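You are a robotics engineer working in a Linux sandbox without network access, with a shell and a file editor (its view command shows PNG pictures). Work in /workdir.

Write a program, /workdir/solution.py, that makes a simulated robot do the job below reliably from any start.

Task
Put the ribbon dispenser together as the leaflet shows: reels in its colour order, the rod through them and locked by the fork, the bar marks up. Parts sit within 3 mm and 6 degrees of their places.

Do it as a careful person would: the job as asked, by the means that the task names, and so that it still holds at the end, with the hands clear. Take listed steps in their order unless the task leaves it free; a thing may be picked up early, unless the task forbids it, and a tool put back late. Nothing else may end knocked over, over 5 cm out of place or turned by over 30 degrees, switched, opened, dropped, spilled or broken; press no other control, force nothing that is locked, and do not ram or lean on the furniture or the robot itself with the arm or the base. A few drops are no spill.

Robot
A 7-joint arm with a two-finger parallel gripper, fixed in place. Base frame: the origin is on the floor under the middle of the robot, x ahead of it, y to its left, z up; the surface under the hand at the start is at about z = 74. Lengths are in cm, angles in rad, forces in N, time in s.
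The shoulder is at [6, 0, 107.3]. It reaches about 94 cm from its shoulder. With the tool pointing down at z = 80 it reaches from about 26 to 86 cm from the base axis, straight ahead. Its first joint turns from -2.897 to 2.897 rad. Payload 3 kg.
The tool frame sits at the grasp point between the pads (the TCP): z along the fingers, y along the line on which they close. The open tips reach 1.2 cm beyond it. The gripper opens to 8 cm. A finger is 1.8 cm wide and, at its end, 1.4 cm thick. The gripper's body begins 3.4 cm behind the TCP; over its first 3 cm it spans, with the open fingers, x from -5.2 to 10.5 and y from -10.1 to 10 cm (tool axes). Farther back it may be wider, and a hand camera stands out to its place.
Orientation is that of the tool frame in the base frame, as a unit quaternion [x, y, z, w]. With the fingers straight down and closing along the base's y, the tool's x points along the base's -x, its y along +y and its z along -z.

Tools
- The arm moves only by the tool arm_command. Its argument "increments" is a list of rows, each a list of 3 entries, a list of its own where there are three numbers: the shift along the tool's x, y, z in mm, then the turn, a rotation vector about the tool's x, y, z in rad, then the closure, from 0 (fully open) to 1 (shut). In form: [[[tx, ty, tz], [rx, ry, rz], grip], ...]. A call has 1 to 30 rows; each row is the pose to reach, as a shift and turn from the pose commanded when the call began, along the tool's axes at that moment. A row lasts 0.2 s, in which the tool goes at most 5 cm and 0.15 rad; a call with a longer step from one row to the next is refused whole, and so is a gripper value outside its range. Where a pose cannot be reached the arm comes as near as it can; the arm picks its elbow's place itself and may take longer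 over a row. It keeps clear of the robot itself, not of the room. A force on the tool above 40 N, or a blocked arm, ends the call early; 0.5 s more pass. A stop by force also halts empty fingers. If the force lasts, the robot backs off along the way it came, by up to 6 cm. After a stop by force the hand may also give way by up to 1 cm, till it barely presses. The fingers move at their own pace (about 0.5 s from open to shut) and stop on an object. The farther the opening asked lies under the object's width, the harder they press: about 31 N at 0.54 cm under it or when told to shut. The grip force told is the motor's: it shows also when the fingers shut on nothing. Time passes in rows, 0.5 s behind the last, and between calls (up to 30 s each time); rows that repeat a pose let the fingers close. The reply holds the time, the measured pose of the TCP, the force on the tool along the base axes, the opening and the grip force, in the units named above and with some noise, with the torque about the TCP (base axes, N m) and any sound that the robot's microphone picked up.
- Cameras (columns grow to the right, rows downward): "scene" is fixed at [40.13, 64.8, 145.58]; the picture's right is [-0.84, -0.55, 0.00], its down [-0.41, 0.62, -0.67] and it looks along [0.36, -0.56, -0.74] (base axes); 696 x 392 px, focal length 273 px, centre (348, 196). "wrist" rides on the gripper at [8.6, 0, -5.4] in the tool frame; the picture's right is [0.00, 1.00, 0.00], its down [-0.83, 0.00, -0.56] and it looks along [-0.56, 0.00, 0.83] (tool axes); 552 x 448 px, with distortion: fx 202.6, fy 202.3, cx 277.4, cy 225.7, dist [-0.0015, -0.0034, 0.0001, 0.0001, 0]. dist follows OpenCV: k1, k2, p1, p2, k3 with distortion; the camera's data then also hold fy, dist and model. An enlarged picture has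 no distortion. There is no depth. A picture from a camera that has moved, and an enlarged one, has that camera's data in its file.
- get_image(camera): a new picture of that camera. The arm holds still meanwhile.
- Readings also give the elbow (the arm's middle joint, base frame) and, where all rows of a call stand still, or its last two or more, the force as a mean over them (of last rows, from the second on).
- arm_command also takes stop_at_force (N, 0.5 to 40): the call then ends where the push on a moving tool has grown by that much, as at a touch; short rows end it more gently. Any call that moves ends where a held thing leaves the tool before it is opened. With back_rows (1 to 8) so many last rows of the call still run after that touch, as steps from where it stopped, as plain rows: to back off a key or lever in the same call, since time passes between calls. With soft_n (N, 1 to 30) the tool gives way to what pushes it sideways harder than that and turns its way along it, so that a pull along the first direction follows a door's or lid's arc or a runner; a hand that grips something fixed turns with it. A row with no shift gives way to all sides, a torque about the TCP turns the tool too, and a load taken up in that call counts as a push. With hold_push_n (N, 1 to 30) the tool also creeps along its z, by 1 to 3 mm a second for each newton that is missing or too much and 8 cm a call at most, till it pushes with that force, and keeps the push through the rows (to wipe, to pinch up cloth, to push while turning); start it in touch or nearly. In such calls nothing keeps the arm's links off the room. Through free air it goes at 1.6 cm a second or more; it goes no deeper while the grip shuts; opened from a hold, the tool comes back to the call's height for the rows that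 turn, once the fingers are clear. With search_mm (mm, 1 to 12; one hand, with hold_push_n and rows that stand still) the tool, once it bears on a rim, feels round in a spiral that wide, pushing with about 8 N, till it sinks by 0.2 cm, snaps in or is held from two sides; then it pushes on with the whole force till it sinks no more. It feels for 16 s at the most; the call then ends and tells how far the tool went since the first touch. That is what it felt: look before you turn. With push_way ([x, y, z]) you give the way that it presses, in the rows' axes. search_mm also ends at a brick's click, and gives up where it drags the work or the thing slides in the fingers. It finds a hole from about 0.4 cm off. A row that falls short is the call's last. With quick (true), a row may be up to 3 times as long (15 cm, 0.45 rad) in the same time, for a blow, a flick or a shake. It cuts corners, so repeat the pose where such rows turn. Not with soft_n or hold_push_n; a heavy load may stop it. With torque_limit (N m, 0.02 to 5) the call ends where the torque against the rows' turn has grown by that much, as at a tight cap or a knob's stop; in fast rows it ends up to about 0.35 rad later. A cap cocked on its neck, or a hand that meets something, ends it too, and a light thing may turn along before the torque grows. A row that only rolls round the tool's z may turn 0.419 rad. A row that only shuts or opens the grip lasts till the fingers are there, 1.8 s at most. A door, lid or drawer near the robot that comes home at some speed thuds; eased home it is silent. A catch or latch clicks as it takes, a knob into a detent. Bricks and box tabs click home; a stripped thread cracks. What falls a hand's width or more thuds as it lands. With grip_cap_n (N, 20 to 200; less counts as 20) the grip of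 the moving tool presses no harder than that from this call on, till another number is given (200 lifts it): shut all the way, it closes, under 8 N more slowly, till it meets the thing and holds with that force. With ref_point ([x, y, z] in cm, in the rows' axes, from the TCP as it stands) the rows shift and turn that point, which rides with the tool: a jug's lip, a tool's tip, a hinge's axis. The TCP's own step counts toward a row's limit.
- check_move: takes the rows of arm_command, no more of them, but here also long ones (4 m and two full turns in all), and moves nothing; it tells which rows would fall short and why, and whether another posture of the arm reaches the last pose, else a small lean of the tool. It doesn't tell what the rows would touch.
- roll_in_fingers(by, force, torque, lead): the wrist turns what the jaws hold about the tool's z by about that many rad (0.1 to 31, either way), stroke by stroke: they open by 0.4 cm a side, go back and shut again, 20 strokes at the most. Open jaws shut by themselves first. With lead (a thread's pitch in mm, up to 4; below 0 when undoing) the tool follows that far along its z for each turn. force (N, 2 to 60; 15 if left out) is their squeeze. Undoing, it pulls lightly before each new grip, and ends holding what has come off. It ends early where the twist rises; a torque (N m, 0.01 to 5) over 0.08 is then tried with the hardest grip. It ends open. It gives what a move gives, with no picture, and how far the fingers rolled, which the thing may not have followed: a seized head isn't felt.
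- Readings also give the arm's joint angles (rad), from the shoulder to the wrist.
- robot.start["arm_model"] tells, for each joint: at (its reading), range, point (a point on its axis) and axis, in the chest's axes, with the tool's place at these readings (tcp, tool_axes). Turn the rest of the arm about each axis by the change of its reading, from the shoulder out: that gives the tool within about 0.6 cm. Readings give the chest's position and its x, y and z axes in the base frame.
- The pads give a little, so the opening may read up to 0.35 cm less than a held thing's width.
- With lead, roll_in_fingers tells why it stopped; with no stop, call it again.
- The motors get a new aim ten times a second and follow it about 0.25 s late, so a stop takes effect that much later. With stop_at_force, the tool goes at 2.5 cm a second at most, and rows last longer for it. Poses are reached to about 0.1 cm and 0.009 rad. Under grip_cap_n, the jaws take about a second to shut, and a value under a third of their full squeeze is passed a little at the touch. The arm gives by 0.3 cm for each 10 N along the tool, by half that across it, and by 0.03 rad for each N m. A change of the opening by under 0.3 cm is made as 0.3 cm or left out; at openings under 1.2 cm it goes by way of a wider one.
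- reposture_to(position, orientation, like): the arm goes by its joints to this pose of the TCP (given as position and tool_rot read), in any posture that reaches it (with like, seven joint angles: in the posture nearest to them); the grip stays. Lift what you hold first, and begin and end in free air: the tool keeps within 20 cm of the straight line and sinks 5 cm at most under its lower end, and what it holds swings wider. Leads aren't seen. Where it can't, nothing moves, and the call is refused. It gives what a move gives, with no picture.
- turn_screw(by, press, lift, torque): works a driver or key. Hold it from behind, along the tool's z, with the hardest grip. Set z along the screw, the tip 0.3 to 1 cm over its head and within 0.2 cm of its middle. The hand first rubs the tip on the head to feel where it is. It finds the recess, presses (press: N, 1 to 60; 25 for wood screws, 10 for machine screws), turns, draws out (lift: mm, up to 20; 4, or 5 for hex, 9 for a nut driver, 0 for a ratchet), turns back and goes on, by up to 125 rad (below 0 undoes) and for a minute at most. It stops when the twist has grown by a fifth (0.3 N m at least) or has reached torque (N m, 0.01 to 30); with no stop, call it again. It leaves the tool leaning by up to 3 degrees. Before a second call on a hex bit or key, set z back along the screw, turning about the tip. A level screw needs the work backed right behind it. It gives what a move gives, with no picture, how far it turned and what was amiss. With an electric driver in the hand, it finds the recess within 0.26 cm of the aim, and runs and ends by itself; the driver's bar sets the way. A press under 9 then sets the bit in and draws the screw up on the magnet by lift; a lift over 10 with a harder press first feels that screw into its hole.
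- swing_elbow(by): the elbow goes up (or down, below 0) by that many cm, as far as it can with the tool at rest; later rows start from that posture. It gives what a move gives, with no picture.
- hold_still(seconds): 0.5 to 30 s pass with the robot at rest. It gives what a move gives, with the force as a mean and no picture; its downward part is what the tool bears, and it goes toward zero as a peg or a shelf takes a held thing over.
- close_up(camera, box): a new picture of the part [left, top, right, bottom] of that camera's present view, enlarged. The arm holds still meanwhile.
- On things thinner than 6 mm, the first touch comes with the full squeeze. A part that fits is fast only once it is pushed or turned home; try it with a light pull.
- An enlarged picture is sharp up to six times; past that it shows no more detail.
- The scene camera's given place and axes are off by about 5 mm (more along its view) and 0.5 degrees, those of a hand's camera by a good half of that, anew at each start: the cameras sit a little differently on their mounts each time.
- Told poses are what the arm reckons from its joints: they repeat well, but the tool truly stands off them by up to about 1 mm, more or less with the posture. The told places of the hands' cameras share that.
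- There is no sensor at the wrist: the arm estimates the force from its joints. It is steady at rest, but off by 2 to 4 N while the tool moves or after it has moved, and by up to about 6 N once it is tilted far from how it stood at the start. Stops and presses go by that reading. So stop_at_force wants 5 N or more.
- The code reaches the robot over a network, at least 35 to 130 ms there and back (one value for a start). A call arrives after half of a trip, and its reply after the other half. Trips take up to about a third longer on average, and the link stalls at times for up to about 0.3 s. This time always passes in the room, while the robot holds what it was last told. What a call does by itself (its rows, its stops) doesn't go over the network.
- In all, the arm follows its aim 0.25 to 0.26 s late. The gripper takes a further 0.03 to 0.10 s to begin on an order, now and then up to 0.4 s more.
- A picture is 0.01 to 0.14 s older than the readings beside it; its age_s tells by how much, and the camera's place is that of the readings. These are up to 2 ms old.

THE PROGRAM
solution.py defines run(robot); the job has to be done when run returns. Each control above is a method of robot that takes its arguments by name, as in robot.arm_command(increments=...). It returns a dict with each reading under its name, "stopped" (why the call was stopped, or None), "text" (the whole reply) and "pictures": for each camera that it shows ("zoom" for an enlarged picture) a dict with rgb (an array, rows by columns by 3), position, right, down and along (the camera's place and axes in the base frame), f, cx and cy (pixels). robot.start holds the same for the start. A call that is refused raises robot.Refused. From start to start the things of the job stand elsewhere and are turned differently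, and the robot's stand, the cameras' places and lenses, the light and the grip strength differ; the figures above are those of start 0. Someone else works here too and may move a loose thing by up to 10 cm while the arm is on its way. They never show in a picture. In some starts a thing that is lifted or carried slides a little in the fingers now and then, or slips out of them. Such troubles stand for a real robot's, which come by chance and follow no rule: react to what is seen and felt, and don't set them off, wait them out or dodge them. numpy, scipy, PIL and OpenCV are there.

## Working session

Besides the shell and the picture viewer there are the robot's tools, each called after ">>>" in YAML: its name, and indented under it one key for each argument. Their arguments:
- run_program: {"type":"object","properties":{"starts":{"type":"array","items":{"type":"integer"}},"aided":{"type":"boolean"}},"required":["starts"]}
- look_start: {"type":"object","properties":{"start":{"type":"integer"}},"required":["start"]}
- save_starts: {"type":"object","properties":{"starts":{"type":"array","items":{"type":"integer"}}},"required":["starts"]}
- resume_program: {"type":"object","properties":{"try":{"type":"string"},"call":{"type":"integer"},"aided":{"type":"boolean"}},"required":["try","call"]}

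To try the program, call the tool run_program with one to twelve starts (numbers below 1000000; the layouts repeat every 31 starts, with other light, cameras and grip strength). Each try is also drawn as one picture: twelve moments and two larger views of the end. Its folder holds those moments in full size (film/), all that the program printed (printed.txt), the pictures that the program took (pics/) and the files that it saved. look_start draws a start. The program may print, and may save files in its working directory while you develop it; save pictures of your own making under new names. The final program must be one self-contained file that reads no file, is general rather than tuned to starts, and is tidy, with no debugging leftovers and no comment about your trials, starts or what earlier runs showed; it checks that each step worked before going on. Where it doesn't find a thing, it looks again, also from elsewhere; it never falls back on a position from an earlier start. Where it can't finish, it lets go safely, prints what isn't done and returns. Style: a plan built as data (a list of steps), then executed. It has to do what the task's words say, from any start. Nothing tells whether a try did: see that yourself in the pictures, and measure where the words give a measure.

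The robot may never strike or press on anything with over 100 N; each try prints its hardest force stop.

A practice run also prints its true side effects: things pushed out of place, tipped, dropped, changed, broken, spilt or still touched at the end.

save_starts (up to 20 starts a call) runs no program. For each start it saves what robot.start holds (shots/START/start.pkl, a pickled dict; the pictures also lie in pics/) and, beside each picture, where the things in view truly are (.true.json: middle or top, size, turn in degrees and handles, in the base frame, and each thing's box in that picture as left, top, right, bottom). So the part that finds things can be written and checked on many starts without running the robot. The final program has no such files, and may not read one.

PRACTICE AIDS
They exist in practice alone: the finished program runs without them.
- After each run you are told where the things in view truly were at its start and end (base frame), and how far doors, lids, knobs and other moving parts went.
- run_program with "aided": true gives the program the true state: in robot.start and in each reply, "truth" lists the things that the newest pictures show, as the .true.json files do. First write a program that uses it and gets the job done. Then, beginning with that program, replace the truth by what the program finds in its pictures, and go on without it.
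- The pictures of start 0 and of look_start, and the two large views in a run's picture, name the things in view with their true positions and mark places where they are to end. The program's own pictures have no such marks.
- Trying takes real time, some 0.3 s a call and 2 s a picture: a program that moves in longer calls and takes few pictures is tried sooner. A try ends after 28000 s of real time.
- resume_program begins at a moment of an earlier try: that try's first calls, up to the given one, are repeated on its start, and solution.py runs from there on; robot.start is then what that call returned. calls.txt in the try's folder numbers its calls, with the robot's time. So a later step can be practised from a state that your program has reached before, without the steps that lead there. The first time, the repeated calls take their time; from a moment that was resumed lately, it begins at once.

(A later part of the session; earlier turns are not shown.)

```bash
cd /workdir; cat src/50_view.py src/60_fit.py
```

```text
# --------------------------------------------------------------------------------- pictures

MOUNT = shift(8.6, 0, -5.4) @ turn("y", -34.22) @ turn("z", 90)   # the camera in the tool frame
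WOOD_RGB = np.array([197.0, 158.0, 110.0])   # pictures are balanced so that the table looks so
UNKNOWN, UNSEEN = len(COLOURS), len(COLOURS) + 1

# colour: ranges of hue, saturation and value in a balanced picture
COLOUR_RULES = (
    ("pale", (0, 360), (0, 0.21), (62, 999)),
    ("black", (0, 360), (0, 0.36), (0, 62)),
    ("slate", (192, 228), (0.085, 0.27), (48, 200)),
    ("wood", (27, 38), (0.28, 0.6), (115, 999)),
    ("walnut", (12, 29), (0.26, 0.9), (15, 135)),
    ("yellow", (38, 58), (0.5, 1), (55, 999)),
    ("yellow", (41, 60), (0.25, 1), (55, 999)),
    ("green", (72, 140), (0.22, 1), (35, 999)),
    ("blue", (210, 242), (0.28, 1), (35, 999)),
    ("purple", (255, 312), (0.24, 1), (35, 999)),
    ("red", (350, 371), (0.42, 1), (40, 999)),
    ("pink", (322, 358), (0.22, 0.57), (60, 999)),
)


def hue_saturation_value(rgb):
    return np.moveaxis(cv2.cvtColor(np.float32(rgb), cv2.COLOR_RGB2HSV), -1, 0)


def name_colours(rgb):
    """The index in COLOURS of each pixel of a balanced picture."""
    hue, saturation, value = hue_saturation_value(rgb)
    labels = np.full(hue.shape, UNKNOWN, np.uint8)
    for name, (first, last), (dull, vivid), (dark, bright) in COLOUR_RULES:
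        labels[((hue - first) % 360 <= last - first) & (saturation >= dull) & (saturation <= vivid)
               & (value >= dark) & (value <= bright)] = COLOURS.index(name)
    return labels


def table_colour(rgb):
    """The colour of the wooden table top in a picture, or None if too little of it shows."""
    pixels = cv2.blur(rgb, (3, 3))[::3, ::3]
    hue, saturation, value = hue_saturation_value(pixels)
    wood = (hue > 21) & (hue < 48) & (saturation > 0.38) & (saturation < 0.7) & (value > 70)
    if wood.mean() < 0.03:
        return None
    return np.median(pixels[wood & (value > 0.75 * np.percentile(value[wood], 85))], axis=0)


def fill_hull(image, pixels, value):
    return cv2.fillConvexPoly(image, cv2.convexHull(np.int32(np.round(pixels))), value)


class View:
    """A picture from the wrist camera, free of distortion, and where it was taken from."""

    def __init__(self, picture, camera, opening, load=()):
        self.picture, self.camera, self.opening = picture, camera, opening
        self.load = load    # the corners of what the hand holds, solid by solid, in the tool frame
        self.f, self.middle = picture["f"], np.array([picture["cx"], picture["cy"]]) - 0.5
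        axes = np.c_[picture["right"], picture["down"], picture["along"]]
        self.told = make_pose(picture["position"], Rotation.from_matrix(axes).as_matrix())
        self.rgb = np.ascontiguousarray(picture["rgb"])
        if "dist" in picture:
            lens, ideal = (np.c_[np.diag([self.f, fy, 1])[:, :2], np.r_[self.middle, 1]]
                           for fy in (picture["fy"], self.f))
            maps = cv2.initUndistortRectifyMap(lens, np.array(picture["dist"], float), None, ideal,
                                               self.rgb.shape[1::-1], cv2.CV_32F)
            self.rgb = cv2.remap(self.rgb, *maps, cv2.INTER_CUBIC, borderMode=cv2.BORDER_REPLICATE)
        self.size = np.array(self.rgb.shape[1::-1])

    @property
    def eye(self):
        return shift(*-self.camera.offset) @ self.told @ self.camera.error

    @property
    def tool(self):
        return shift(*-self.camera.offset) @ self.told @ inverse(MOUNT)

    def project(self, points):
        """The pixels of some points, and their depths."""
        local = moved(inverse(self.eye), points)
        depth = np.maximum(local[..., 2], 0.5)
        return self.middle + self.f * local[..., :2] / depth[..., None], depth

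    def ground(self, height):
        """Where each pixel's ray meets a level plane."""
        pixels = np.dstack(np.meshgrid(*map(np.arange, self.size)))
        rays = np.insert((pixels - self.middle) / self.f, 2, 1, axis=2) @ self.eye[:3, :3].T
        return self.eye[:3, 3] + rays * (height - self.eye[2, 3]) / rays[..., 2:].clip(None, -0.01)

    def at(self, image, pixels, outside):
        column, row = np.moveaxis(np.round(pixels).astype(int), -1, 0)
        inside = (column >= 0) & (row >= 0) & (column < self.size[0]) & (row < self.size[1])
        return np.where(inside, image[row * inside, column * inside], outside)

    @cached_property
    def open_pixels(self):
        """Where neither the hand nor its load is in the picture."""
        mask = np.ones(self.rgb.shape[:2], np.uint8)
        for corners in [solid.corners for solid in finger_solids(self.opening)] + list(self.load):
            fill_hull(mask, self.project(moved(self.tool, corners))[0], 0)
        mask[max(0, int(self.middle[1] + 0.765 * self.f)):] = 0
        reach = 2 * int(self.f * self.camera.doubt / 9) + 1
        return cv2.erode(mask, np.ones((reach, reach), np.uint8)) > 0

    @cached_property
    def labels(self):
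        wood, cast = table_colour(self.rgb), self.camera.wood
        brightness = 1.0 if wood is None else wood[:2].sum() / cast[:2].sum()
        balanced = cv2.GaussianBlur(np.float32(self.rgb), (0, 0), 0.6) * WOOD_RGB / cast / brightness
        return np.where(self.open_pixels, name_colours(balanced), UNSEEN).astype(np.uint8)

    @cached_property
    def tones(self):
        return cv2.GaussianBlur(np.sqrt(np.float32(self.rgb) / 255), (0, 0), 0.7)

    def with_load(self):
        """The same picture, with what the hand holds left in it."""
        return View(self.picture, self.camera, self.opening)

    def colours_at(self, points):
        return self.at(self.labels, self.project(points)[0], UNSEEN)


class Camera:
    """The wrist camera, and what has been learnt of its mount and its colours."""

    def __init__(self, robot, arm):
        self.robot, self.arm = robot, arm
        self.error = np.eye(4)       # its true pose in its told one
        self.offset = np.zeros(3)    # how far its told place is from the one the tool's gives
        self.doubt = 0.5
        picture = robot.start["pictures"]["wrist"]
        wood = table_colour(picture["rgb"])
        self.wood = WOOD_RGB if wood is None else wood
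        self.offsets = []
        self.first = self._view(picture)

    def _view(self, picture):
        world = self.arm.world
        solids = world.held.shape.solids if world.held else ()
        view = View(picture, self, self.arm.opening,
                    [moved(world.grip, solid.corners) for solid in solids])
        self.offsets.append(view.told[:3, 3] - (self.arm.measured @ MOUNT)[:3, 3])
        return view

    def take(self):
        return self._view(self.robot.get_image(camera="wrist")["pictures"]["wrist"])

    def enlarge(self, points):
        """An enlarged picture of the part of the view that holds these points."""
        lens, eye = self.first, self.arm.pose @ MOUNT @ self.error
        local = moved(inverse(eye), points)
        pixels = lens.middle + lens.f * local[:, :2] / np.maximum(local[:, 2:], 0.5)
        low, high = (corner.clip(0, lens.size) for corner in (pixels.min(0), pixels.max(0)))
        size = lens.size * np.clip(np.max((high - low + 14) / lens.size), 1 / 6, 0.9)
        corner = ((low + high - size) / 2).clip(0, lens.size - size)
        frame = [int(value) for value in (*corner, *(corner + size))]
        return self._view(self.robot.close_up(camera="wrist", box=frame)["pictures"]["zoom"])


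class TableMap:
    """The table's plane seen from above: where wood shows in some picture, and where not."""
    CELL = 0.5

    def __init__(self, views, height):
        axis = np.arange(-110, 130, self.CELL)
        self.points = np.dstack([*np.meshgrid(axis, axis), np.full((len(axis),) * 2, height)])
        self.colours = np.array([view.colours_at(self.points) for view in views])
        self.seen = (self.colours != UNSEEN).any(0)
        wood = ndimage.binary_opening(self.shows("wood"), iterations=2)
        patches, count = ndimage.label(wood)
        if count == 0:
            raise Trouble("the table is not to be seen")
        self.wood = patches == 1 + np.argmax(np.bincount(patches.ravel())[1:])
        self.top = fill_hull(np.zeros(wood.shape, np.uint8), np.argwhere(self.wood)[:, ::-1], 1) > 0

    def shows(self, colour):
        return (self.colours == COLOURS.index(colour)).any(0)

    def patches(self, points):
        """The outlines of the broad patches that some of the map's points form."""
        cells = np.round((points[:, :2] - self.points[0, 0, :2]) / self.CELL).astype(int)
        mask = np.zeros(self.seen.shape, np.uint8)
        mask[cells[:, 1], cells[:, 0]] = 1
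        mask = cv2.morphologyEx(mask, cv2.MORPH_CLOSE, np.ones((3, 3), np.uint8))
        mask = cv2.morphologyEx(mask, cv2.MORPH_OPEN,
                                cv2.getStructuringElement(cv2.MORPH_ELLIPSE, (17, 17)))
        contours = cv2.findContours(mask, cv2.RETR_EXTERNAL, cv2.CHAIN_APPROX_SIMPLE)[0]
        return [self.points[0, 0, :2] + self.CELL * cv2.boxPoints(cv2.minAreaRect(contour))
                for contour in contours]

    def rectangle(self):
        """The table's frame (x away from the robot) and the top's two corners in it."""
        beyond = ndimage.binary_dilation(self.seen & ~self.top, iterations=2)
        rim = self.points[self.wood & beyond & ndimage.binary_dilation(self.seen & ~self.wood)]

        def straightness(yaw):
            along = moved(turn("z", -yaw), rim)[:, :2].T
            counts = [np.histogram(side, np.arange(-200, 200, 0.25))[0] for side in along]
            return sum(ndimage.gaussian_filter1d(1.0 * count, 1.5).max() for count in counts)

        yaw = max(np.arange(0, 90, 0.2), key=straightness)
        frames = [turn("z", yaw + quarter) for quarter in (0, 90, 180, 270)]
        cells = self.points[self.wood]
        frame = max(frames, key=lambda each: moved(inverse(each), cells)[:, 0].min())
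        return (frame, *np.percentile(moved(inverse(frame), cells)[:, :2], (0.1, 99.9), axis=0))


# ---------------------------------------------------------------------------------- fitting

def agreement_table():
    """How much each colour seen (column) speaks for each colour expected (row)."""
    index = COLOURS.index
    table = np.full((len(COLOURS), len(COLOURS) + 2), -0.5, np.float32)
    table[:, UNKNOWN], table[index("slate")], table[index("ink")] = -0.1, 0.0, 1.0
    table[:, index("wood")], table[:, UNSEEN] = -1.0, 0.0
    np.fill_diagonal(table, 1.0)
    for expected, seen, worth in [("walnut", "black", 0.3), ("slate", "black", 0.3),
                                  ("ink", "pale", -2.0)]:
        table[index(expected), index(seen)] = worth
    return table


AGREEMENT = agreement_table()
LEVEL = np.array([3, 3, 0.004, 1e-4, 1e-4, 0.3])   # how far a pose may be off: cm, then rad
LOOSE = np.array([1, 1, 1, 0.3, 0.3, 0.3])


@dataclass
class Support:
    """How much of what should show of a thing does show: lengths of edge, or areas."""
    met: float
    due: float

    @property
    def share(self):
        return self.met / max(self.due, 1e-6)


def eye_of(view, pose):
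    return moved(inverse(pose), view.eye[:3, 3])


def in_sight(points, view, things):
    """Which points are in the picture and hidden by none of the things."""
    sight = view.at(view.open_pixels, view.project(points)[0], False)
    for thing in things:
        if sight.any():
            local = moved(inverse(thing.pose), points[sight])
            sight[sight] = ~thing.shape.hides(local, eye_of(view, thing.pose))
    return sight


def colour_match(thing, views, others):
    """How much of the thing's visible faces has its colours."""
    points, normals, colours, area = thing.shape.skin
    good = total = 0.0
    for view in views:
        facing = np.sum(unit(eye_of(view, thing.pose) - points) * normals, 1).clip(0) * area
        placed = moved(thing.pose, points)
        facing *= in_sight(placed, view, [thing, *others])
        pixels = view.project(placed)[0]
        worth = np.max([AGREEMENT[colours, view.at(view.labels, pixels + slip, UNSEEN)]
                        for slip in ((0, 0), (1, 0), (-1, 0), (0, 1), (0, -1))], axis=0)
        good, total = good + facing @ (worth > 0), total + facing @ (worth != 0)
    return Support(good, total)


def unexplained(view, world, skip=()):
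    """A picture's colours, without those that the room and the known things account for."""
    labels = view.labels.copy()
    pale = labels == COLOURS.index("pale")
    labels[pale & ~world.on_table(view.ground(world.table_top), 0.3)] = UNSEEN
    for thing in world.placed(skip):
        cover = np.zeros(labels.shape, np.uint8)
        for solid in thing.shape.solids:
            pixels, depths = view.project(moved(thing.pose, solid.corners))
            if solid.colour and depths.min() > 1:
                fill_hull(cover, pixels, 1)
        own = (AGREEMENT[thing.shape.colours] == 1).any(0)[labels]
        labels[(cv2.dilate(cover, np.ones((3, 3), np.uint8)) > 0) & own] = UNSEEN
    return labels


class Search:
    """Finds poses at which a thing would give the colours that some pictures show."""

    def __init__(self, thing, views, world):
        self.kind, self.views, self.world = thing.kind, views, world
        self.random = np.random.default_rng(0)
        points, normals, colours, area = thing.shape.skin
        self.points, self.normals, self.area = points[::2], normals[::2], 2 * area
        self.colours, self.layers = np.unique(colours[::2], return_inverse=True)
        self.labels = [unexplained(view, world, (thing,)) for view in views]

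    def spots(self, count=3):
        """The likeliest places on the table, by the thing's telling colour."""
        axis = np.arange(-100.0, 101.0)
        grid = np.dstack([*np.meshgrid(axis, axis), np.full((201, 201), self.world.table_top + 2)])
        shows = sum(view.at(labels, view.project(grid)[0], UNSEEN) == COLOURS.index(self.kind.tell)
                    for view, labels in zip(self.views, self.labels))
        size = 4.0 if self.kind.level else 1.2
        allowed = self.world.on_table(grid, -1) & (np.hypot(grid[..., 0], grid[..., 1]) < 96)
        heat = ndimage.gaussian_filter(shows * allowed * 1.0, size)
        peaks = (heat == ndimage.maximum_filter(heat, int(2 * size + 3))) & (heat > 0.03)
        return grid[peaks][np.argsort(-heat[peaks])[:count]]

    def guesses(self, spot, count=1500):
        """Poses in which the thing could rest near a spot."""
        kind, random = self.kind, self.random
        poses = np.array(kind.rests)[random.integers(len(kind.rests), size=count)]
        yaws = Rotation.from_euler("z", random.uniform(0, 2 * np.pi, (count, 1)))
        poses[:, :3, :3] = yaws.as_matrix() @ poses[:, :3, :3]
        places = spot + random.normal(size=(count, 3)) * (2.0 if kind.level else 0.8)
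        poses[:, :2, 3] = (places - poses[:, :3, :3] @ kind.anchor)[:, :2]
        poses[:, 2, 3] += self.world.table_top
        if not kind.level:
            poses[:, 2, 3] += random.choice((0, 0, 0, 0.6, 0.6, 1.4, 2, 3.2, 5.4), count)
        return poses

    def best(self, guesses):
        """The best score and its pose, bred from the best of some guesses."""
        kind, guesses = self.kind, np.array(guesses)
        rotations = guesses[:, :3, :3]
        anchors = guesses[:, :3, 3] + rotations @ kind.anchor
        tilting = 0.0 if kind.level else 1.0
        spread = np.r_[1, 1, tilting, np.array([tilting, tilting, 1]) / kind.shape.radius]
        coarse, fine = (self._maps(blur, anchors.mean(0)) for blur in (0.5, 0.12))
        brood = 1
        for maps, kept, size in [(coarse, 40, 0.7), (coarse, 30, 0.5), (coarse, 20, 0.4),
                                 (fine, 12, 0.3), (fine, 8, 0.2), (fine, 4, 0.12), (fine, 2, 0.07),
                                 (fine, 1, 0.0)]:
            scores = self._scores(rotations, anchors - rotations @ kind.anchor, maps).reshape(-1, brood)
            winners = (scores.argmax(1) + brood * np.arange(len(scores)))[np.argsort(-scores.max(1))]
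            brood = 25
            parents = np.repeat(winners[:kept], brood)
            steps = self.random.normal(size=(len(parents), 6)) * spread * size
            steps[::brood] = 0
            rotations = Rotation.from_rotvec(steps[:, 3:]).as_matrix() @ rotations[parents]
            anchors = anchors[parents] + steps[:, :3]
            corners = (kind.shape.corners - kind.anchor) @ rotations.transpose(0, 2, 1)
            anchors[:, 2] += tilting * (self.world.depth(corners + anchors[:, None]).max(1) - 0.25).clip(0)
        return scores.max(), make_pose(anchors[0] - rotations[0] @ kind.anchor, rotations[0])

    def _maps(self, blur, place):
        maps = []
        for view, labels in zip(self.views, self.labels):
            width = blur * view.f / np.linalg.norm(view.eye[:3, 3] - place)
            maps.append(np.array([cv2.GaussianBlur(AGREEMENT[colour][labels], (0, 0), width)
                                  for colour in self.colours]))
        return maps

    def _scores(self, rotations, positions, maps):
        scores = np.zeros(len(positions))
        points = np.float32(self.points @ rotations.transpose(0, 2, 1) + positions[:, None])
        for view, layers in zip(self.views, maps):
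            toward = np.einsum("nij,ni->nj", rotations, unit(view.eye[:3, 3] - positions))
            facing = (toward @ self.normals.T).clip(0)
            column, row = np.moveaxis(np.int32(view.project(points)[0] + 0.5), -1, 0)
            inside = (column >= 0) & (row >= 0) & (column < view.size[0]) & (row < view.size[1])
            scores += np.sum(facing * inside * layers[self.layers, row * inside, column * inside], 1)
        return scores * self.area


@dataclass
class Edges:
    """Points of a model's edges, each with the edges in the picture that lie across from it."""
    points: np.ndarray      # in the base frame
    ways: np.ndarray        # the direction in which a shift of the point shows
    offsets: np.ndarray     # how far that way the picture's edges lie, in cm
    strengths: np.ndarray
    blur: np.ndarray        # how exactly they can be told, in cm
    weights: np.ndarray

    @classmethod
    def seen(cls, thing, view, others, reach):
        points, tangents, first, second, weights = thing.shape.outline
        rays = unit(eye_of(view, thing.pose) - points)
        one, two, bend = (np.sum(a * b, 1) for a, b in ((first, rays), (second, rays), (first, second)))
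        keep = np.where((bend > 0.85) & (bend < 0.9999), one * two < 0, np.maximum(one, two) > 0.12)
        points, tangents = moved(thing.pose, points), tangents @ thing.pose[:3, :3].T
        keep[keep] = in_sight(points[keep], view, [thing, *others])
        points, tangents, weights = points[keep], tangents[keep], weights[keep]
        pixels, depths = view.project(points)
        along = unit(view.project(points + 0.01 * tangents)[0] - pixels)
        across = along[:, ::-1] * (-1, 1)
        slant = -np.sum(across * (pixels - view.middle), 1, keepdims=True) / view.f
        ways = np.c_[across, slant] @ view.eye[:3, :3].T
        scale = view.f / depths * np.linalg.norm(ways, axis=1)
        weights = weights * np.linalg.norm(np.cross(tangents, unit(points - view.eye[:3, 3])), axis=1)
        places, strengths = cls._crossings(view, pixels, along, across, reach * scale + 2)
        return cls(points, unit(ways), places / scale[:, None], strengths,
                   np.hypot(0.7 / scale, 0.015), weights * thing.shape.grain)

    @staticmethod
    def _crossings(view, pixels, along, across, reach):
        """The five strongest steps in colour along a short line through each pixel."""
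        if len(pixels) == 0:
            return np.zeros((0, 5)), np.zeros((0, 5))
        widest = min(int(reach.max()) + 5, 70)
        places = np.arange(-widest, widest + 1.0)
        lines = pixels[:, None] + places[:, None] * across[:, None]
        profile = sum(cv2.remap(view.tones, np.float32(lines + side * along[:, None]), None,
                                cv2.INTER_LINEAR, borderMode=cv2.BORDER_REPLICATE)
                      for side in (-3, -1.5, 0, 1.5, 3)) / 5
        slope = np.linalg.norm(profile[:, 2:] - profile[:, :-2], axis=2)
        left, middle, right = slope[:, :-2], slope[:, 1:-1], slope[:, 2:]
        places = places[2:-2] + 0.5 * (left - right) / np.minimum(left - 2 * middle + right, -1e-6)
        peaks = (middle > left) & (middle >= right) & (np.abs(places) < reach[:, None])
        peaks &= view.at(view.open_pixels, lines[:, 2:-2], False)
        strengths = peaks * middle ** 2 / (middle ** 2 + 0.035 ** 2)
        best = np.argsort(-strengths, axis=1)[:, :5]
        return np.take_along_axis(places * peaks, best, 1), np.take_along_axis(strengths, best, 1)

    @classmethod
    def joined(cls, parts):
        return cls(*(np.concatenate(column) for column in zip(*(vars(p).values() for p in parts))))

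    def slopes(self, pivot):
        """How the points' offsets change with a shift of the thing, and a turn about a pivot."""
        return np.c_[self.ways, np.cross(self.points - pivot, self.ways)]

    def settle(self, slopes, steps, prior, expected, widths):
        """Improves some trial steps side by side; gives the best, and how its edges are met."""
        for width in widths:
            blur = np.hypot(self.blur, width)
            misses = self.offsets - (steps @ slopes.T)[..., None]
            pulls = self.strengths * np.exp(-0.5 * (misses / blur[:, None]) ** 2)
            met = pulls.sum(2)
            aims = np.sum(pulls * self.offsets, 2) / np.maximum(met, 1e-9)
            trust = met / (met + 0.15) * self.weights / blur ** 2
            normal = (trust[..., None] * slopes).transpose(0, 2, 1) @ slopes + prior
            steps = np.linalg.solve(normal, ((trust * aims) @ slopes + prior @ expected)[..., None])
            steps = steps[..., 0]
        worth = pulls.max(2) @ self.weights
        strain = np.sum((steps - expected) @ prior * (steps - expected), 1)
        best = np.argmax(worth - 0.5 * strain)
        return steps[best], Support(worth[best], self.weights.sum())


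def align(thing, views, others, spread, reach=0.5, axes=np.eye(3)):
    """Moves a thing's model onto its edges in the pictures; tells how they are met.

    Its pose is taken to be off by about spread, a shift and a turn along these axes."""
    frame = np.kron(np.eye(2), axes)
    prior = frame @ np.diag(1 / np.square(spread)) @ frame.T
    start = thing.pose @ shift(*thing.shape.centre)
    scatter = np.minimum(spread, np.repeat([reach / 2, reach / 2 / thing.shape.radius], 3))
    trials = np.random.default_rng(0).normal(size=(40, 6)) * scatter @ frame.T
    for steps, far, widths in [(np.r_[np.zeros((1, 6)), trials], reach, (0.3, 0.2, 0.12, 0.08, 0.05, 0)),
                               (np.zeros((1, 6)), reach / 2, (0.06, 0.03, 0, 0)),
                               (np.zeros((1, 6)), reach / 3, (0, 0, 0))]:
        edges = Edges.joined([Edges.seen(thing, view, others, far) for view in views])
        expected = step_between(thing.pose @ shift(*thing.shape.centre), start)
        step, support = edges.settle(edges.slopes(thing.centre), steps, prior, expected,
                                   np.multiply(widths, reach))
        thing.pose = nudged(thing.pose, step, thing.centre)
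    return support


def calibrate(camera, thing, views):
    """Finds how the camera sits on its mount, from pictures of a level thing from all sides."""
    spread = np.r_[3, 3, 0.02, 1e-4, 1e-4, 0.3, 0.1, 0.1, 0.1, 0.002, 0.002, 0.002]
    start = thing.pose
    for reach in (1.0, 0.6, 0.3, 0.15, 0.1):
        parts = [Edges.seen(thing, view, [], reach) for view in views]
        edges = Edges.joined(parts)
        own = [-part.slopes(view.eye[:3, 3]) @ np.kron(np.eye(2), view.eye[:3, :3])
               for part, view in zip(parts, views)]
        steps = np.random.default_rng(0).normal(size=(30, 12)) * spread.clip(0, 0.1) * reach * 2
        steps[:, 5] /= thing.shape.radius
        expected = np.r_[step_between(thing.pose, start), -step_between(SAME, camera.error)]
        step, support = edges.settle(np.c_[edges.slopes(thing.centre), np.vstack(own)], steps,
                                   np.diag(spread ** -2.0), expected,
                                   reach * np.array([0.3, 0.2, 0.15, 0.1, 0.05, 0, 0]))
        thing.pose = nudged(thing.pose, step[:6], thing.centre)
        camera.error = camera.error @ nudged(SAME, step[6:])
    return support
```

```bash
cd /workdir; cat src/70_look.py; cat dv.py; cat t2.py
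```

```text
# ---------------------------------------------------------------------------------- looking

GLIMPSED, SEEN = 0.04, 0.17   # how well a thing has to fit: from afar, and from close by


class Lookout:
    """Takes the camera where it is needed, and keeps the world up to date with what it sees."""

    def __init__(self, world, arm, camera):
        self.world, self.arm, self.camera = world, arm, camera
        self.overviews = [camera.first]
        self.rounds = 0

    def stand_off(self, target, distance, yaw, aim=20.0, tilt=0.0, unlike=()):
        """Puts the camera at a distance from a point, looking along about this yaw.

        The point then lies aim degrees from the tool's axis, and is seen from another side
        than in the views that it is to be unlike."""
        def stray(choice):
            return abs(choice[0]) + 1.5 * choice[1] + 2 * choice[2] + 6 * choice[3]

        choices = itertools.product(range(-160, 181, 20), (0, 15), (0, 15, 30), (0, 6, 12))
        for veer, slant, lean, back in sorted(choices, key=stray):
            sight = turn("y", -min(aim + slant, 45))[:3, 2] * (distance + back)
            tool = tool_down(target, yaw + veer, tilt + lean) @ shift(*(-sight - MOUNT[:3, 3]))
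            ray = unit(target - (tool @ MOUNT)[:3, 3])
            if all(ray @ unit(target - view.eye[:3, 3]) < 0.9 for view in unlike) \
                    and self.arm.hand_room(tool) > 1.5:
                joints = self.arm.posture(tool)
                if joints is not None:
                    return self.arm.travel(tool, joints)
        raise Trouble("there is no place to look from")

    # The table as a whole

    def overview(self):
        """Looks over as much of the table as the arm can reach, each time from other places."""
        world = self.world
        distance, reach, turned = [(38, 62, 0), (32, 66, 12), (34, 50, 6)][self.rounds % 3]
        targets = [moved(turn("z", bearing), (reach, 0, world.table_top))
                   for bearing in np.arange(-180, 180, 24) + turned]
        views = [] if self.rounds else self.overviews
        while True:
            if not self.rounds:
                self.map_table()
            targets.sort(key=lambda point: (not world.on_table(point, 8),
                                            np.linalg.norm(point - self.arm.pose[:3, 3])))
            if not world.on_table(targets[0], 8):
                break
            target = targets.pop(0)
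            self.stand_off(target, distance, heading(target), aim=25)
            views.append(self.camera.take())
        self.overviews, self.rounds = views, self.rounds + 1

    def map_table(self):
        """Sets the table, and the walls at its right end and its back."""
        world = self.world
        frame, (front, right), (back, left) = TableMap(self.overviews, world.table_top).rectangle()
        frame = raised(frame, world.table_top)
        world.add(Thing("table", Shape([box((front, back), (right, left), (-4, 0))]), frame))
        walls = [box((-60, back), (right - 30, right - 0.7), (-74, 150)),
                 box((back, back + 30), (right, left + 60), (-74, 150))]
        world.add(Thing("walls", Shape(walls), frame, berth=0.3))
        world.hub = moved(frame, (45, max(0, right + 45), 0))

    def map_clutter(self):
        """Takes whatever else stands on the table for a tall block."""
        world = self.world
        world.things.pop("clutter", None)
        table = TableMap(self.overviews, world.table_top)
        points = table.points[table.seen & ~table.shows("wood") & world.on_table(table.points, 1)]
        strange = np.any([view.at(unexplained(view, world), view.project(points)[0], UNSEEN) != UNSEEN
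                          for view in self.overviews], axis=0)
        for thing in world.known():
            strange &= thing.gap(points + 0.3 * Z) > 1
        blocks = [prism(2, (0, 23), outline, "ink") for outline in table.patches(points[strange])]
        if blocks:
            world.add(Thing("clutter", Shape(blocks), shift(z=world.table_top)))

    def take_stock(self, things):
        """Finds these things in the overviews, the large ones first."""
        for thing in things:
            thing.pose = None
        large = [thing for thing in things if thing.kind.level]
        for thing in large:
            self.locate(thing, self.overviews, GLIMPSED)
        if large:
            self.map_clutter()
        for thing in things:
            if thing not in large:
                self.locate(thing, self.overviews, GLIMPSED)

    def calibrate(self):
        """Learns how the camera sits, from slanted pictures of the dispenser."""
        dispenser, views = self.world["dispenser"], []
        self.find(dispenser)
        for yaw, tilt, aim in [(-90, 25, 15), (0, -20, 42), (90, 25, 15), (180, -20, 42)]:
            self.stand_off(dispenser.centre, 21, heading(dispenser.centre) + yaw, aim, tilt)
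            views.append(self.camera.enlarge(moved(dispenser.pose, dispenser.shape.corners)))
        self.camera.offset = np.mean(self.camera.offsets, axis=0)
        if calibrate(self.camera, dispenser, views).share < 0.35:
            self.camera.error = SAME
            raise Trouble("the pictures of the dispenser don't agree")
        self.camera.doubt = 0.12
        self.world.table_top = dispenser.pose[2, 3]
        self.map_table()

    def read_order(self):
        """The colours of the reels in the leaflet's view from above, from the fork's end on."""
        leaflet = self.world["leaflet"]
        for yaw in (0, -25, 25):
            while leaflet.pose is None:
                self.find(leaflet)
            drawing = moved(leaflet.pose @ PLAN_VIEW, rectangle(18, 14, 0))
            self.stand_off(drawing.mean(0), 34, heading(leaflet.pose[:3, 1]) + yaw, aim=35, tilt=15)
            views = [self.camera.take(), self.camera.enlarge(drawing)]
            if self.fit(leaflet, views, 1.0) > SEEN:
                bands = [stations(np.array([x, -1.5, 0]), np.array([x, 1.5, 0]), 0.2)
                         for x in REEL_PLACES]
                seen = [views[1].colours_at(moved(leaflet.pose @ PLAN_VIEW, band)) for band in bands]
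                order = [colour for band in seen for colour in RIBBONS
                         if np.mean(band == COLOURS.index(colour)) > 0.6]
                if len(set(order)) == len(REEL_PLACES):
                    return order
        raise Trouble("the leaflet can't be read")

    # Single things

    def fit(self, thing, views, reach=0.6, looseness=1.0):
        """Aligns a thing, or its twin if that fits better; tells how well, from 0 to 1."""
        kind, others, start, trials = thing.kind, self.world.known(thing), thing.pose, []
        spread = LEVEL if kind.level else looseness * LOOSE
        for twin in (SAME, *kind.twins):
            thing.pose = start @ twin
            align(thing, views, others, spread, reach)
            trials.append((align(thing, views, others, spread, 0.7 * reach), thing.pose))
        edges, thing.pose = max(trials, key=lambda trial: trial[0].met - 0.3 * trial[0].due)
        colours = colour_match(thing, views, others)
        sunk = 0 if kind.level else self.world.depth(moved(thing.pose, thing.shape.corners)).max()
        return (colours.due > 2) * edges.share * colours.share ** 3 / (1 + max(sunk / 0.7, 0) ** 4)

    def locate(self, thing, views, least=SEEN):
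        """Searches some pictures for a thing; its pose is None if they don't show it."""
        best = 0.0, None
        for pose, looseness, likelihood in self._candidates(thing, views):
            if likelihood > best[0]:
                thing.pose = pose
                quality = self.fit(thing, views, 0.8, looseness)
                if quality > (SEEN if likelihood > 1 else least) and likelihood * quality > best[0]:
                    best = likelihood * quality, thing.pose
        thing.pose = best[1]
        return thing.pose is not None

    def _candidates(self, thing, views):
        """Poses that a thing may have, each with how loosely it is known and how likely it is."""
        world, board, last = self.world, self.world["board"], thing.pose
        if last is not None:
            yield last, 0.3, 1.0
        elif thing.kind is DIVIDER and board.pose is not None:
            for rank, slot in enumerate(board.pose @ slot for slot in BOARD_SLOTS):
                if all(other.gap(slot[None, :3, 3]) > 0.8 for other in world.known(thing, board)):
                    yield slot, 0.03, 100 * 0.4 ** rank
        search = Search(thing, views, world)
        if thing.kind is LEAFLET:
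            table = world["table"]
            (front, right, _), (back, left, _) = table.shape.low, table.shape.high
            guesses = [[table.pose @ shift(x, y, 0) @ turn("z", -90)
                        for x in np.arange(front + 20, back - 10, 1.5)
                        for y in np.arange(right + 15, left - 15, 2.0)]]
        else:
            guesses = map(search.guesses, search.spots())
        found = sorted(map(search.best, guesses), key=lambda result: -result[0])
        found = [(score, pose) for score, pose in found if score > 0 and all(
            np.linalg.norm(moved(pose, thing.shape.centre) - place) > 2 for place in thing.not_at)]
        yield from ((pose, 0.3, 0.95 * (score / found[0][0]) ** 2) for score, pose in found)

    def close_views(self, thing):
        """Two pictures from near a thing, from two sides."""
        centre, views = thing.centre, []
        sides = [heading(centre) + side for side in (-45, 45)]
        facing = heading(-self.arm.pose[:3, 0])
        for yaw in sorted(sides, key=lambda side: abs((side - facing + 180) % 360 - 180)):
            self.stand_off(centre, min(14 + 0.8 * thing.shape.radius, 30), yaw, 25, unlike=views)
            views.append(self.camera.take())
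        return views

    def review(self, views, near):
        """Checks the loose things near another one against new pictures, and corrects them."""
        for thing in self.world.known(near):
            if thing.seated is None and thing.gap(near.centre[None])[0] < 14:
                others = self.world.known(thing)
                colours = colour_match(thing, views, others)
                if colours.due > 0.15 * len(views) * thing.shape.radius ** 2 and colours.share < 0.5:
                    self.locate(thing, views)
                elif not thing.kind.level and colours.share > 0.5:
                    align(thing, views, others, 0.2 * LOOSE, 0.4)

    def find(self, thing):
        """Gets a thing's exact pose from close by; searches for it if it is not where it was."""
        world = self.world
        for _ in range(8):
            if thing.pose is None:
                self.overview()
                self.take_stock([each for each in world.things.values()
                                 if each.kind and each.seated is None and each is not world.held
                                 and (each.kind.tell == thing.kind.tell or self._is_gone(each))])
                continue
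            centre, views = thing.centre, self.close_views(thing)
            if not self.locate(thing, views):
                thing.not_at.append(centre)
            elif np.linalg.norm(thing.centre - centre) < 3:
                thing.not_at.clear()
                self.review(views, thing)
                return views
        thing.not_at.clear()
        raise Trouble(f"the {thing.name} is not to be found")

    def _is_gone(self, thing):
        if thing.pose is None:
            return True
        colours = colour_match(thing, self.overviews, self.world.known(thing))
        return colours.due > 2 and colours.share < (0.85 if thing.kind.level else 0.55)


"""offline helpers on collected data"""
import sys,pickle,glob,time,cv2,numpy as np
sys.path.insert(0,'/workdir')
import prog as P
from prog import *
from dev import show
np.set_printoptions(precision=3,suppress=True,linewidth=200)
STARTS=[0,1,3,4,6,7,10,11,12,13,14,19]
PAL=np.array([(200,158,102),(90,40,20),(90,120,140),(255,255,255),(0,0,0),(0,0,0),(255,0,0),(255,130,190),(255,255,0),(0,200,0),(0,60,255),(150,0,220),(128,128,128),(0,90,90)],np.uint8)
class Data:
    def __init__(s,n):
        d=pickle.load(open(glob.glob(f'/workdir/runs/01[01]_start{n}/data.pkl')[0],'rb')); s.start=d['start']; s.truth=d['truth']; s.log=d['log']
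        s.world=World(); s.arm=Arm(s,s.world); s.cam=Camera(s,s.arm); s.views=[]
        for tag,pic,op,pose,meas,q in s.log:
            v=View(pic,s.cam,op); v.tag=tag; v.cmd=pose; v.meas=meas; s.views.append(v)
    def tagged(s,*t): return [v for v in s.views if any(v.tag==x or (x.endswith('*') and v.tag.startswith(x[:-1])) for x in t)]
    def true(s,n): return [t for t in s.truth if n in t['name']]
def overlay(view,things,scale=1,crop=None,others=()):
    im=cv2.resize(view.rgb,None,fx=scale,fy=scale,interpolation=cv2.INTER_CUBIC); pts=[]
    for t in things:
        e=Edges.seen(t,view,[o for o in list(things)+list(others) if o is not t],.1); uv=(view.project(e.points)[0]+.5)*scale-.5; pts.append(uv)
        for u in uv: cv2.circle(im,(int(round(u[0]*16)),int(round(u[1]*16))),12,(0,255,255),-1,cv2.LINE_AA,4)
    if crop:
        c=(view.project(things[0].centre)[0]*scale).astype(int); x=int(np.clip(c[0]-crop//2,0,max(0,im.shape[1]-crop))); y=int(np.clip(c[1]-crop//2,0,max(0,im.shape[0]-crop))); im=im[y:y+crop,x:x+crop]
    return im
def grid(z):
    a=np.arange(-110,130,1.); return np.dstack([*np.meshgrid(a,a),np.full((len(a),)*2,z)])
def calibrated(n):
    d=Data(n); d.cam.offset,d.cam.error,d.D=pickle.load(open('/workdir/cal.pkl','rb'))[n]; d.cam.doubt=0.15; return d
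def true_pose(t,shape):
    p=shift(*t['centre'])@turn('z',t['yaw'])
    if t['tilt']==90: p=p@turn('y',90)
    return p@shift(*-shape.centre)
def balanced(v):
    wood=table_colour(v.rgb); cast=v.camera.wood; b=1.0 if wood is None else wood[:2].sum()/cast[:2].sum()
    return cv2.GaussianBlur(np.float32(v.rgb),(0,0),0.6)*WOOD_RGB/cast/b
def tune(factory,p,cases,steps=(.2,.1,.05),spread=LEVEL):
    """cases: list of [pose, views, others]; coordinate ascent on edges met"""
    def score(p,realign=False):
        sh=factory(**p); tot=0
        for c in cases:
            T=Thing('',sh,c[0])
            if realign: align(T,c[1],c[2],spread,.3); c[0]=T.pose
            e=Edges.joined([Edges.seen(T,v,c[2],.2) for v in c[1]])
            tot+=((e.strengths*np.exp(-.5*(e.offsets/np.hypot(e.blur,w)[:,None])**2)).max(1)-.1)@e.weights
        return tot
    for st in steps:
        w=st/3; best=score(p,True)
        for k in p:
            for sg in(1,-1):
                while True:
                    q=dict(p); q[k]=round(q[k]+sg*st,3); s=score(q)
                    if s<=best: break
                    best,p=s,q
        print(round(best),p)
    return p
def terr(T,truth):
    name={'divi':'divider','disp':'n disp'}.get(T.name[:4],'n reel' if 'reel' in T.name else T.name)
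    c=[t for t in truth if name in t['name']]
    if T.pose is None: return 99.
    if not c: return -1.
    return min(np.linalg.norm(T.centre-t['centre']) for t in c)
def stocked(n):
    d=calibrated(n); W=d.world; d.look=L=Lookout(W,d.arm,d.cam); L.overviews=[d.cam.first]+d.tagged('over'); L.map_table(); L.take_stock([t for t in W.things.values() if t.kind]); return d
def topmap(W,s=5):
    im=np.full((170*s,130*s,3),60,np.uint8)
    for t in sorted(W.placed(),key=lambda t:t.name!='table'):
        for so in t.shape.solids:
            p=moved(t.pose,so.corners); fill_hull(im,np.c_[p[:,0]+10,110-p[:,1]]*s,(PAL[COLOURS.index(so.colour)].tolist() if so.colour else (170,140,100) if t.name=='table' else (90,90,90)))
    cv2.circle(im,(10*s,110*s),85*s,(0,255,255),1); return im
from dv import *
res={}
for n in list(map(int,sys.argv[1:])) or STARTS:
    t=time.time(); d=stocked(n); W=d.world; line=''
    print(n,{T.name:round(float(terr(T,d.truth)),1) for T in W.things.values() if T.kind and terr(T,d.truth)>.6},'%.0fs'%(time.time()-t),end=' | ')
    V=[v for v in d.views if not v.tag.startswith(('over','disp','leaf'))]
    for k in range(0,len(V),2):
        c=moved(V[k].cmd,(0,0,10)); cand=[T for T in W.known() if not T.kind.level and T.name.split()[-1 if 'reel' in T.name else 0]==V[k].tag.split()[-1]]
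        if not cand: continue
        T=min(cand,key=lambda T:np.linalg.norm(T.centre-c)); p0=T.pose; ok=d.look.locate(T,V[k:k+2]); T.pose=T.pose if ok else p0; o=W.known(T)
        print('%s%s %.1f(%.0f,%.0f)'%('' if ok else '!!',T.name[:3],terr(T,d.truth),100*align(T,V[k:k+2],o,LOOSE,.3).share,100*colour_match(T,V[k:k+2],o).share),end=' ')
    print(); res[n]={T.name:(T.pose,None if T.kind else [s.corners for s in T.shape.solids]) for T in W.things.values()}
if not sys.argv[1:]: pickle.dump(res,open('worlds.pkl','wb'))
```

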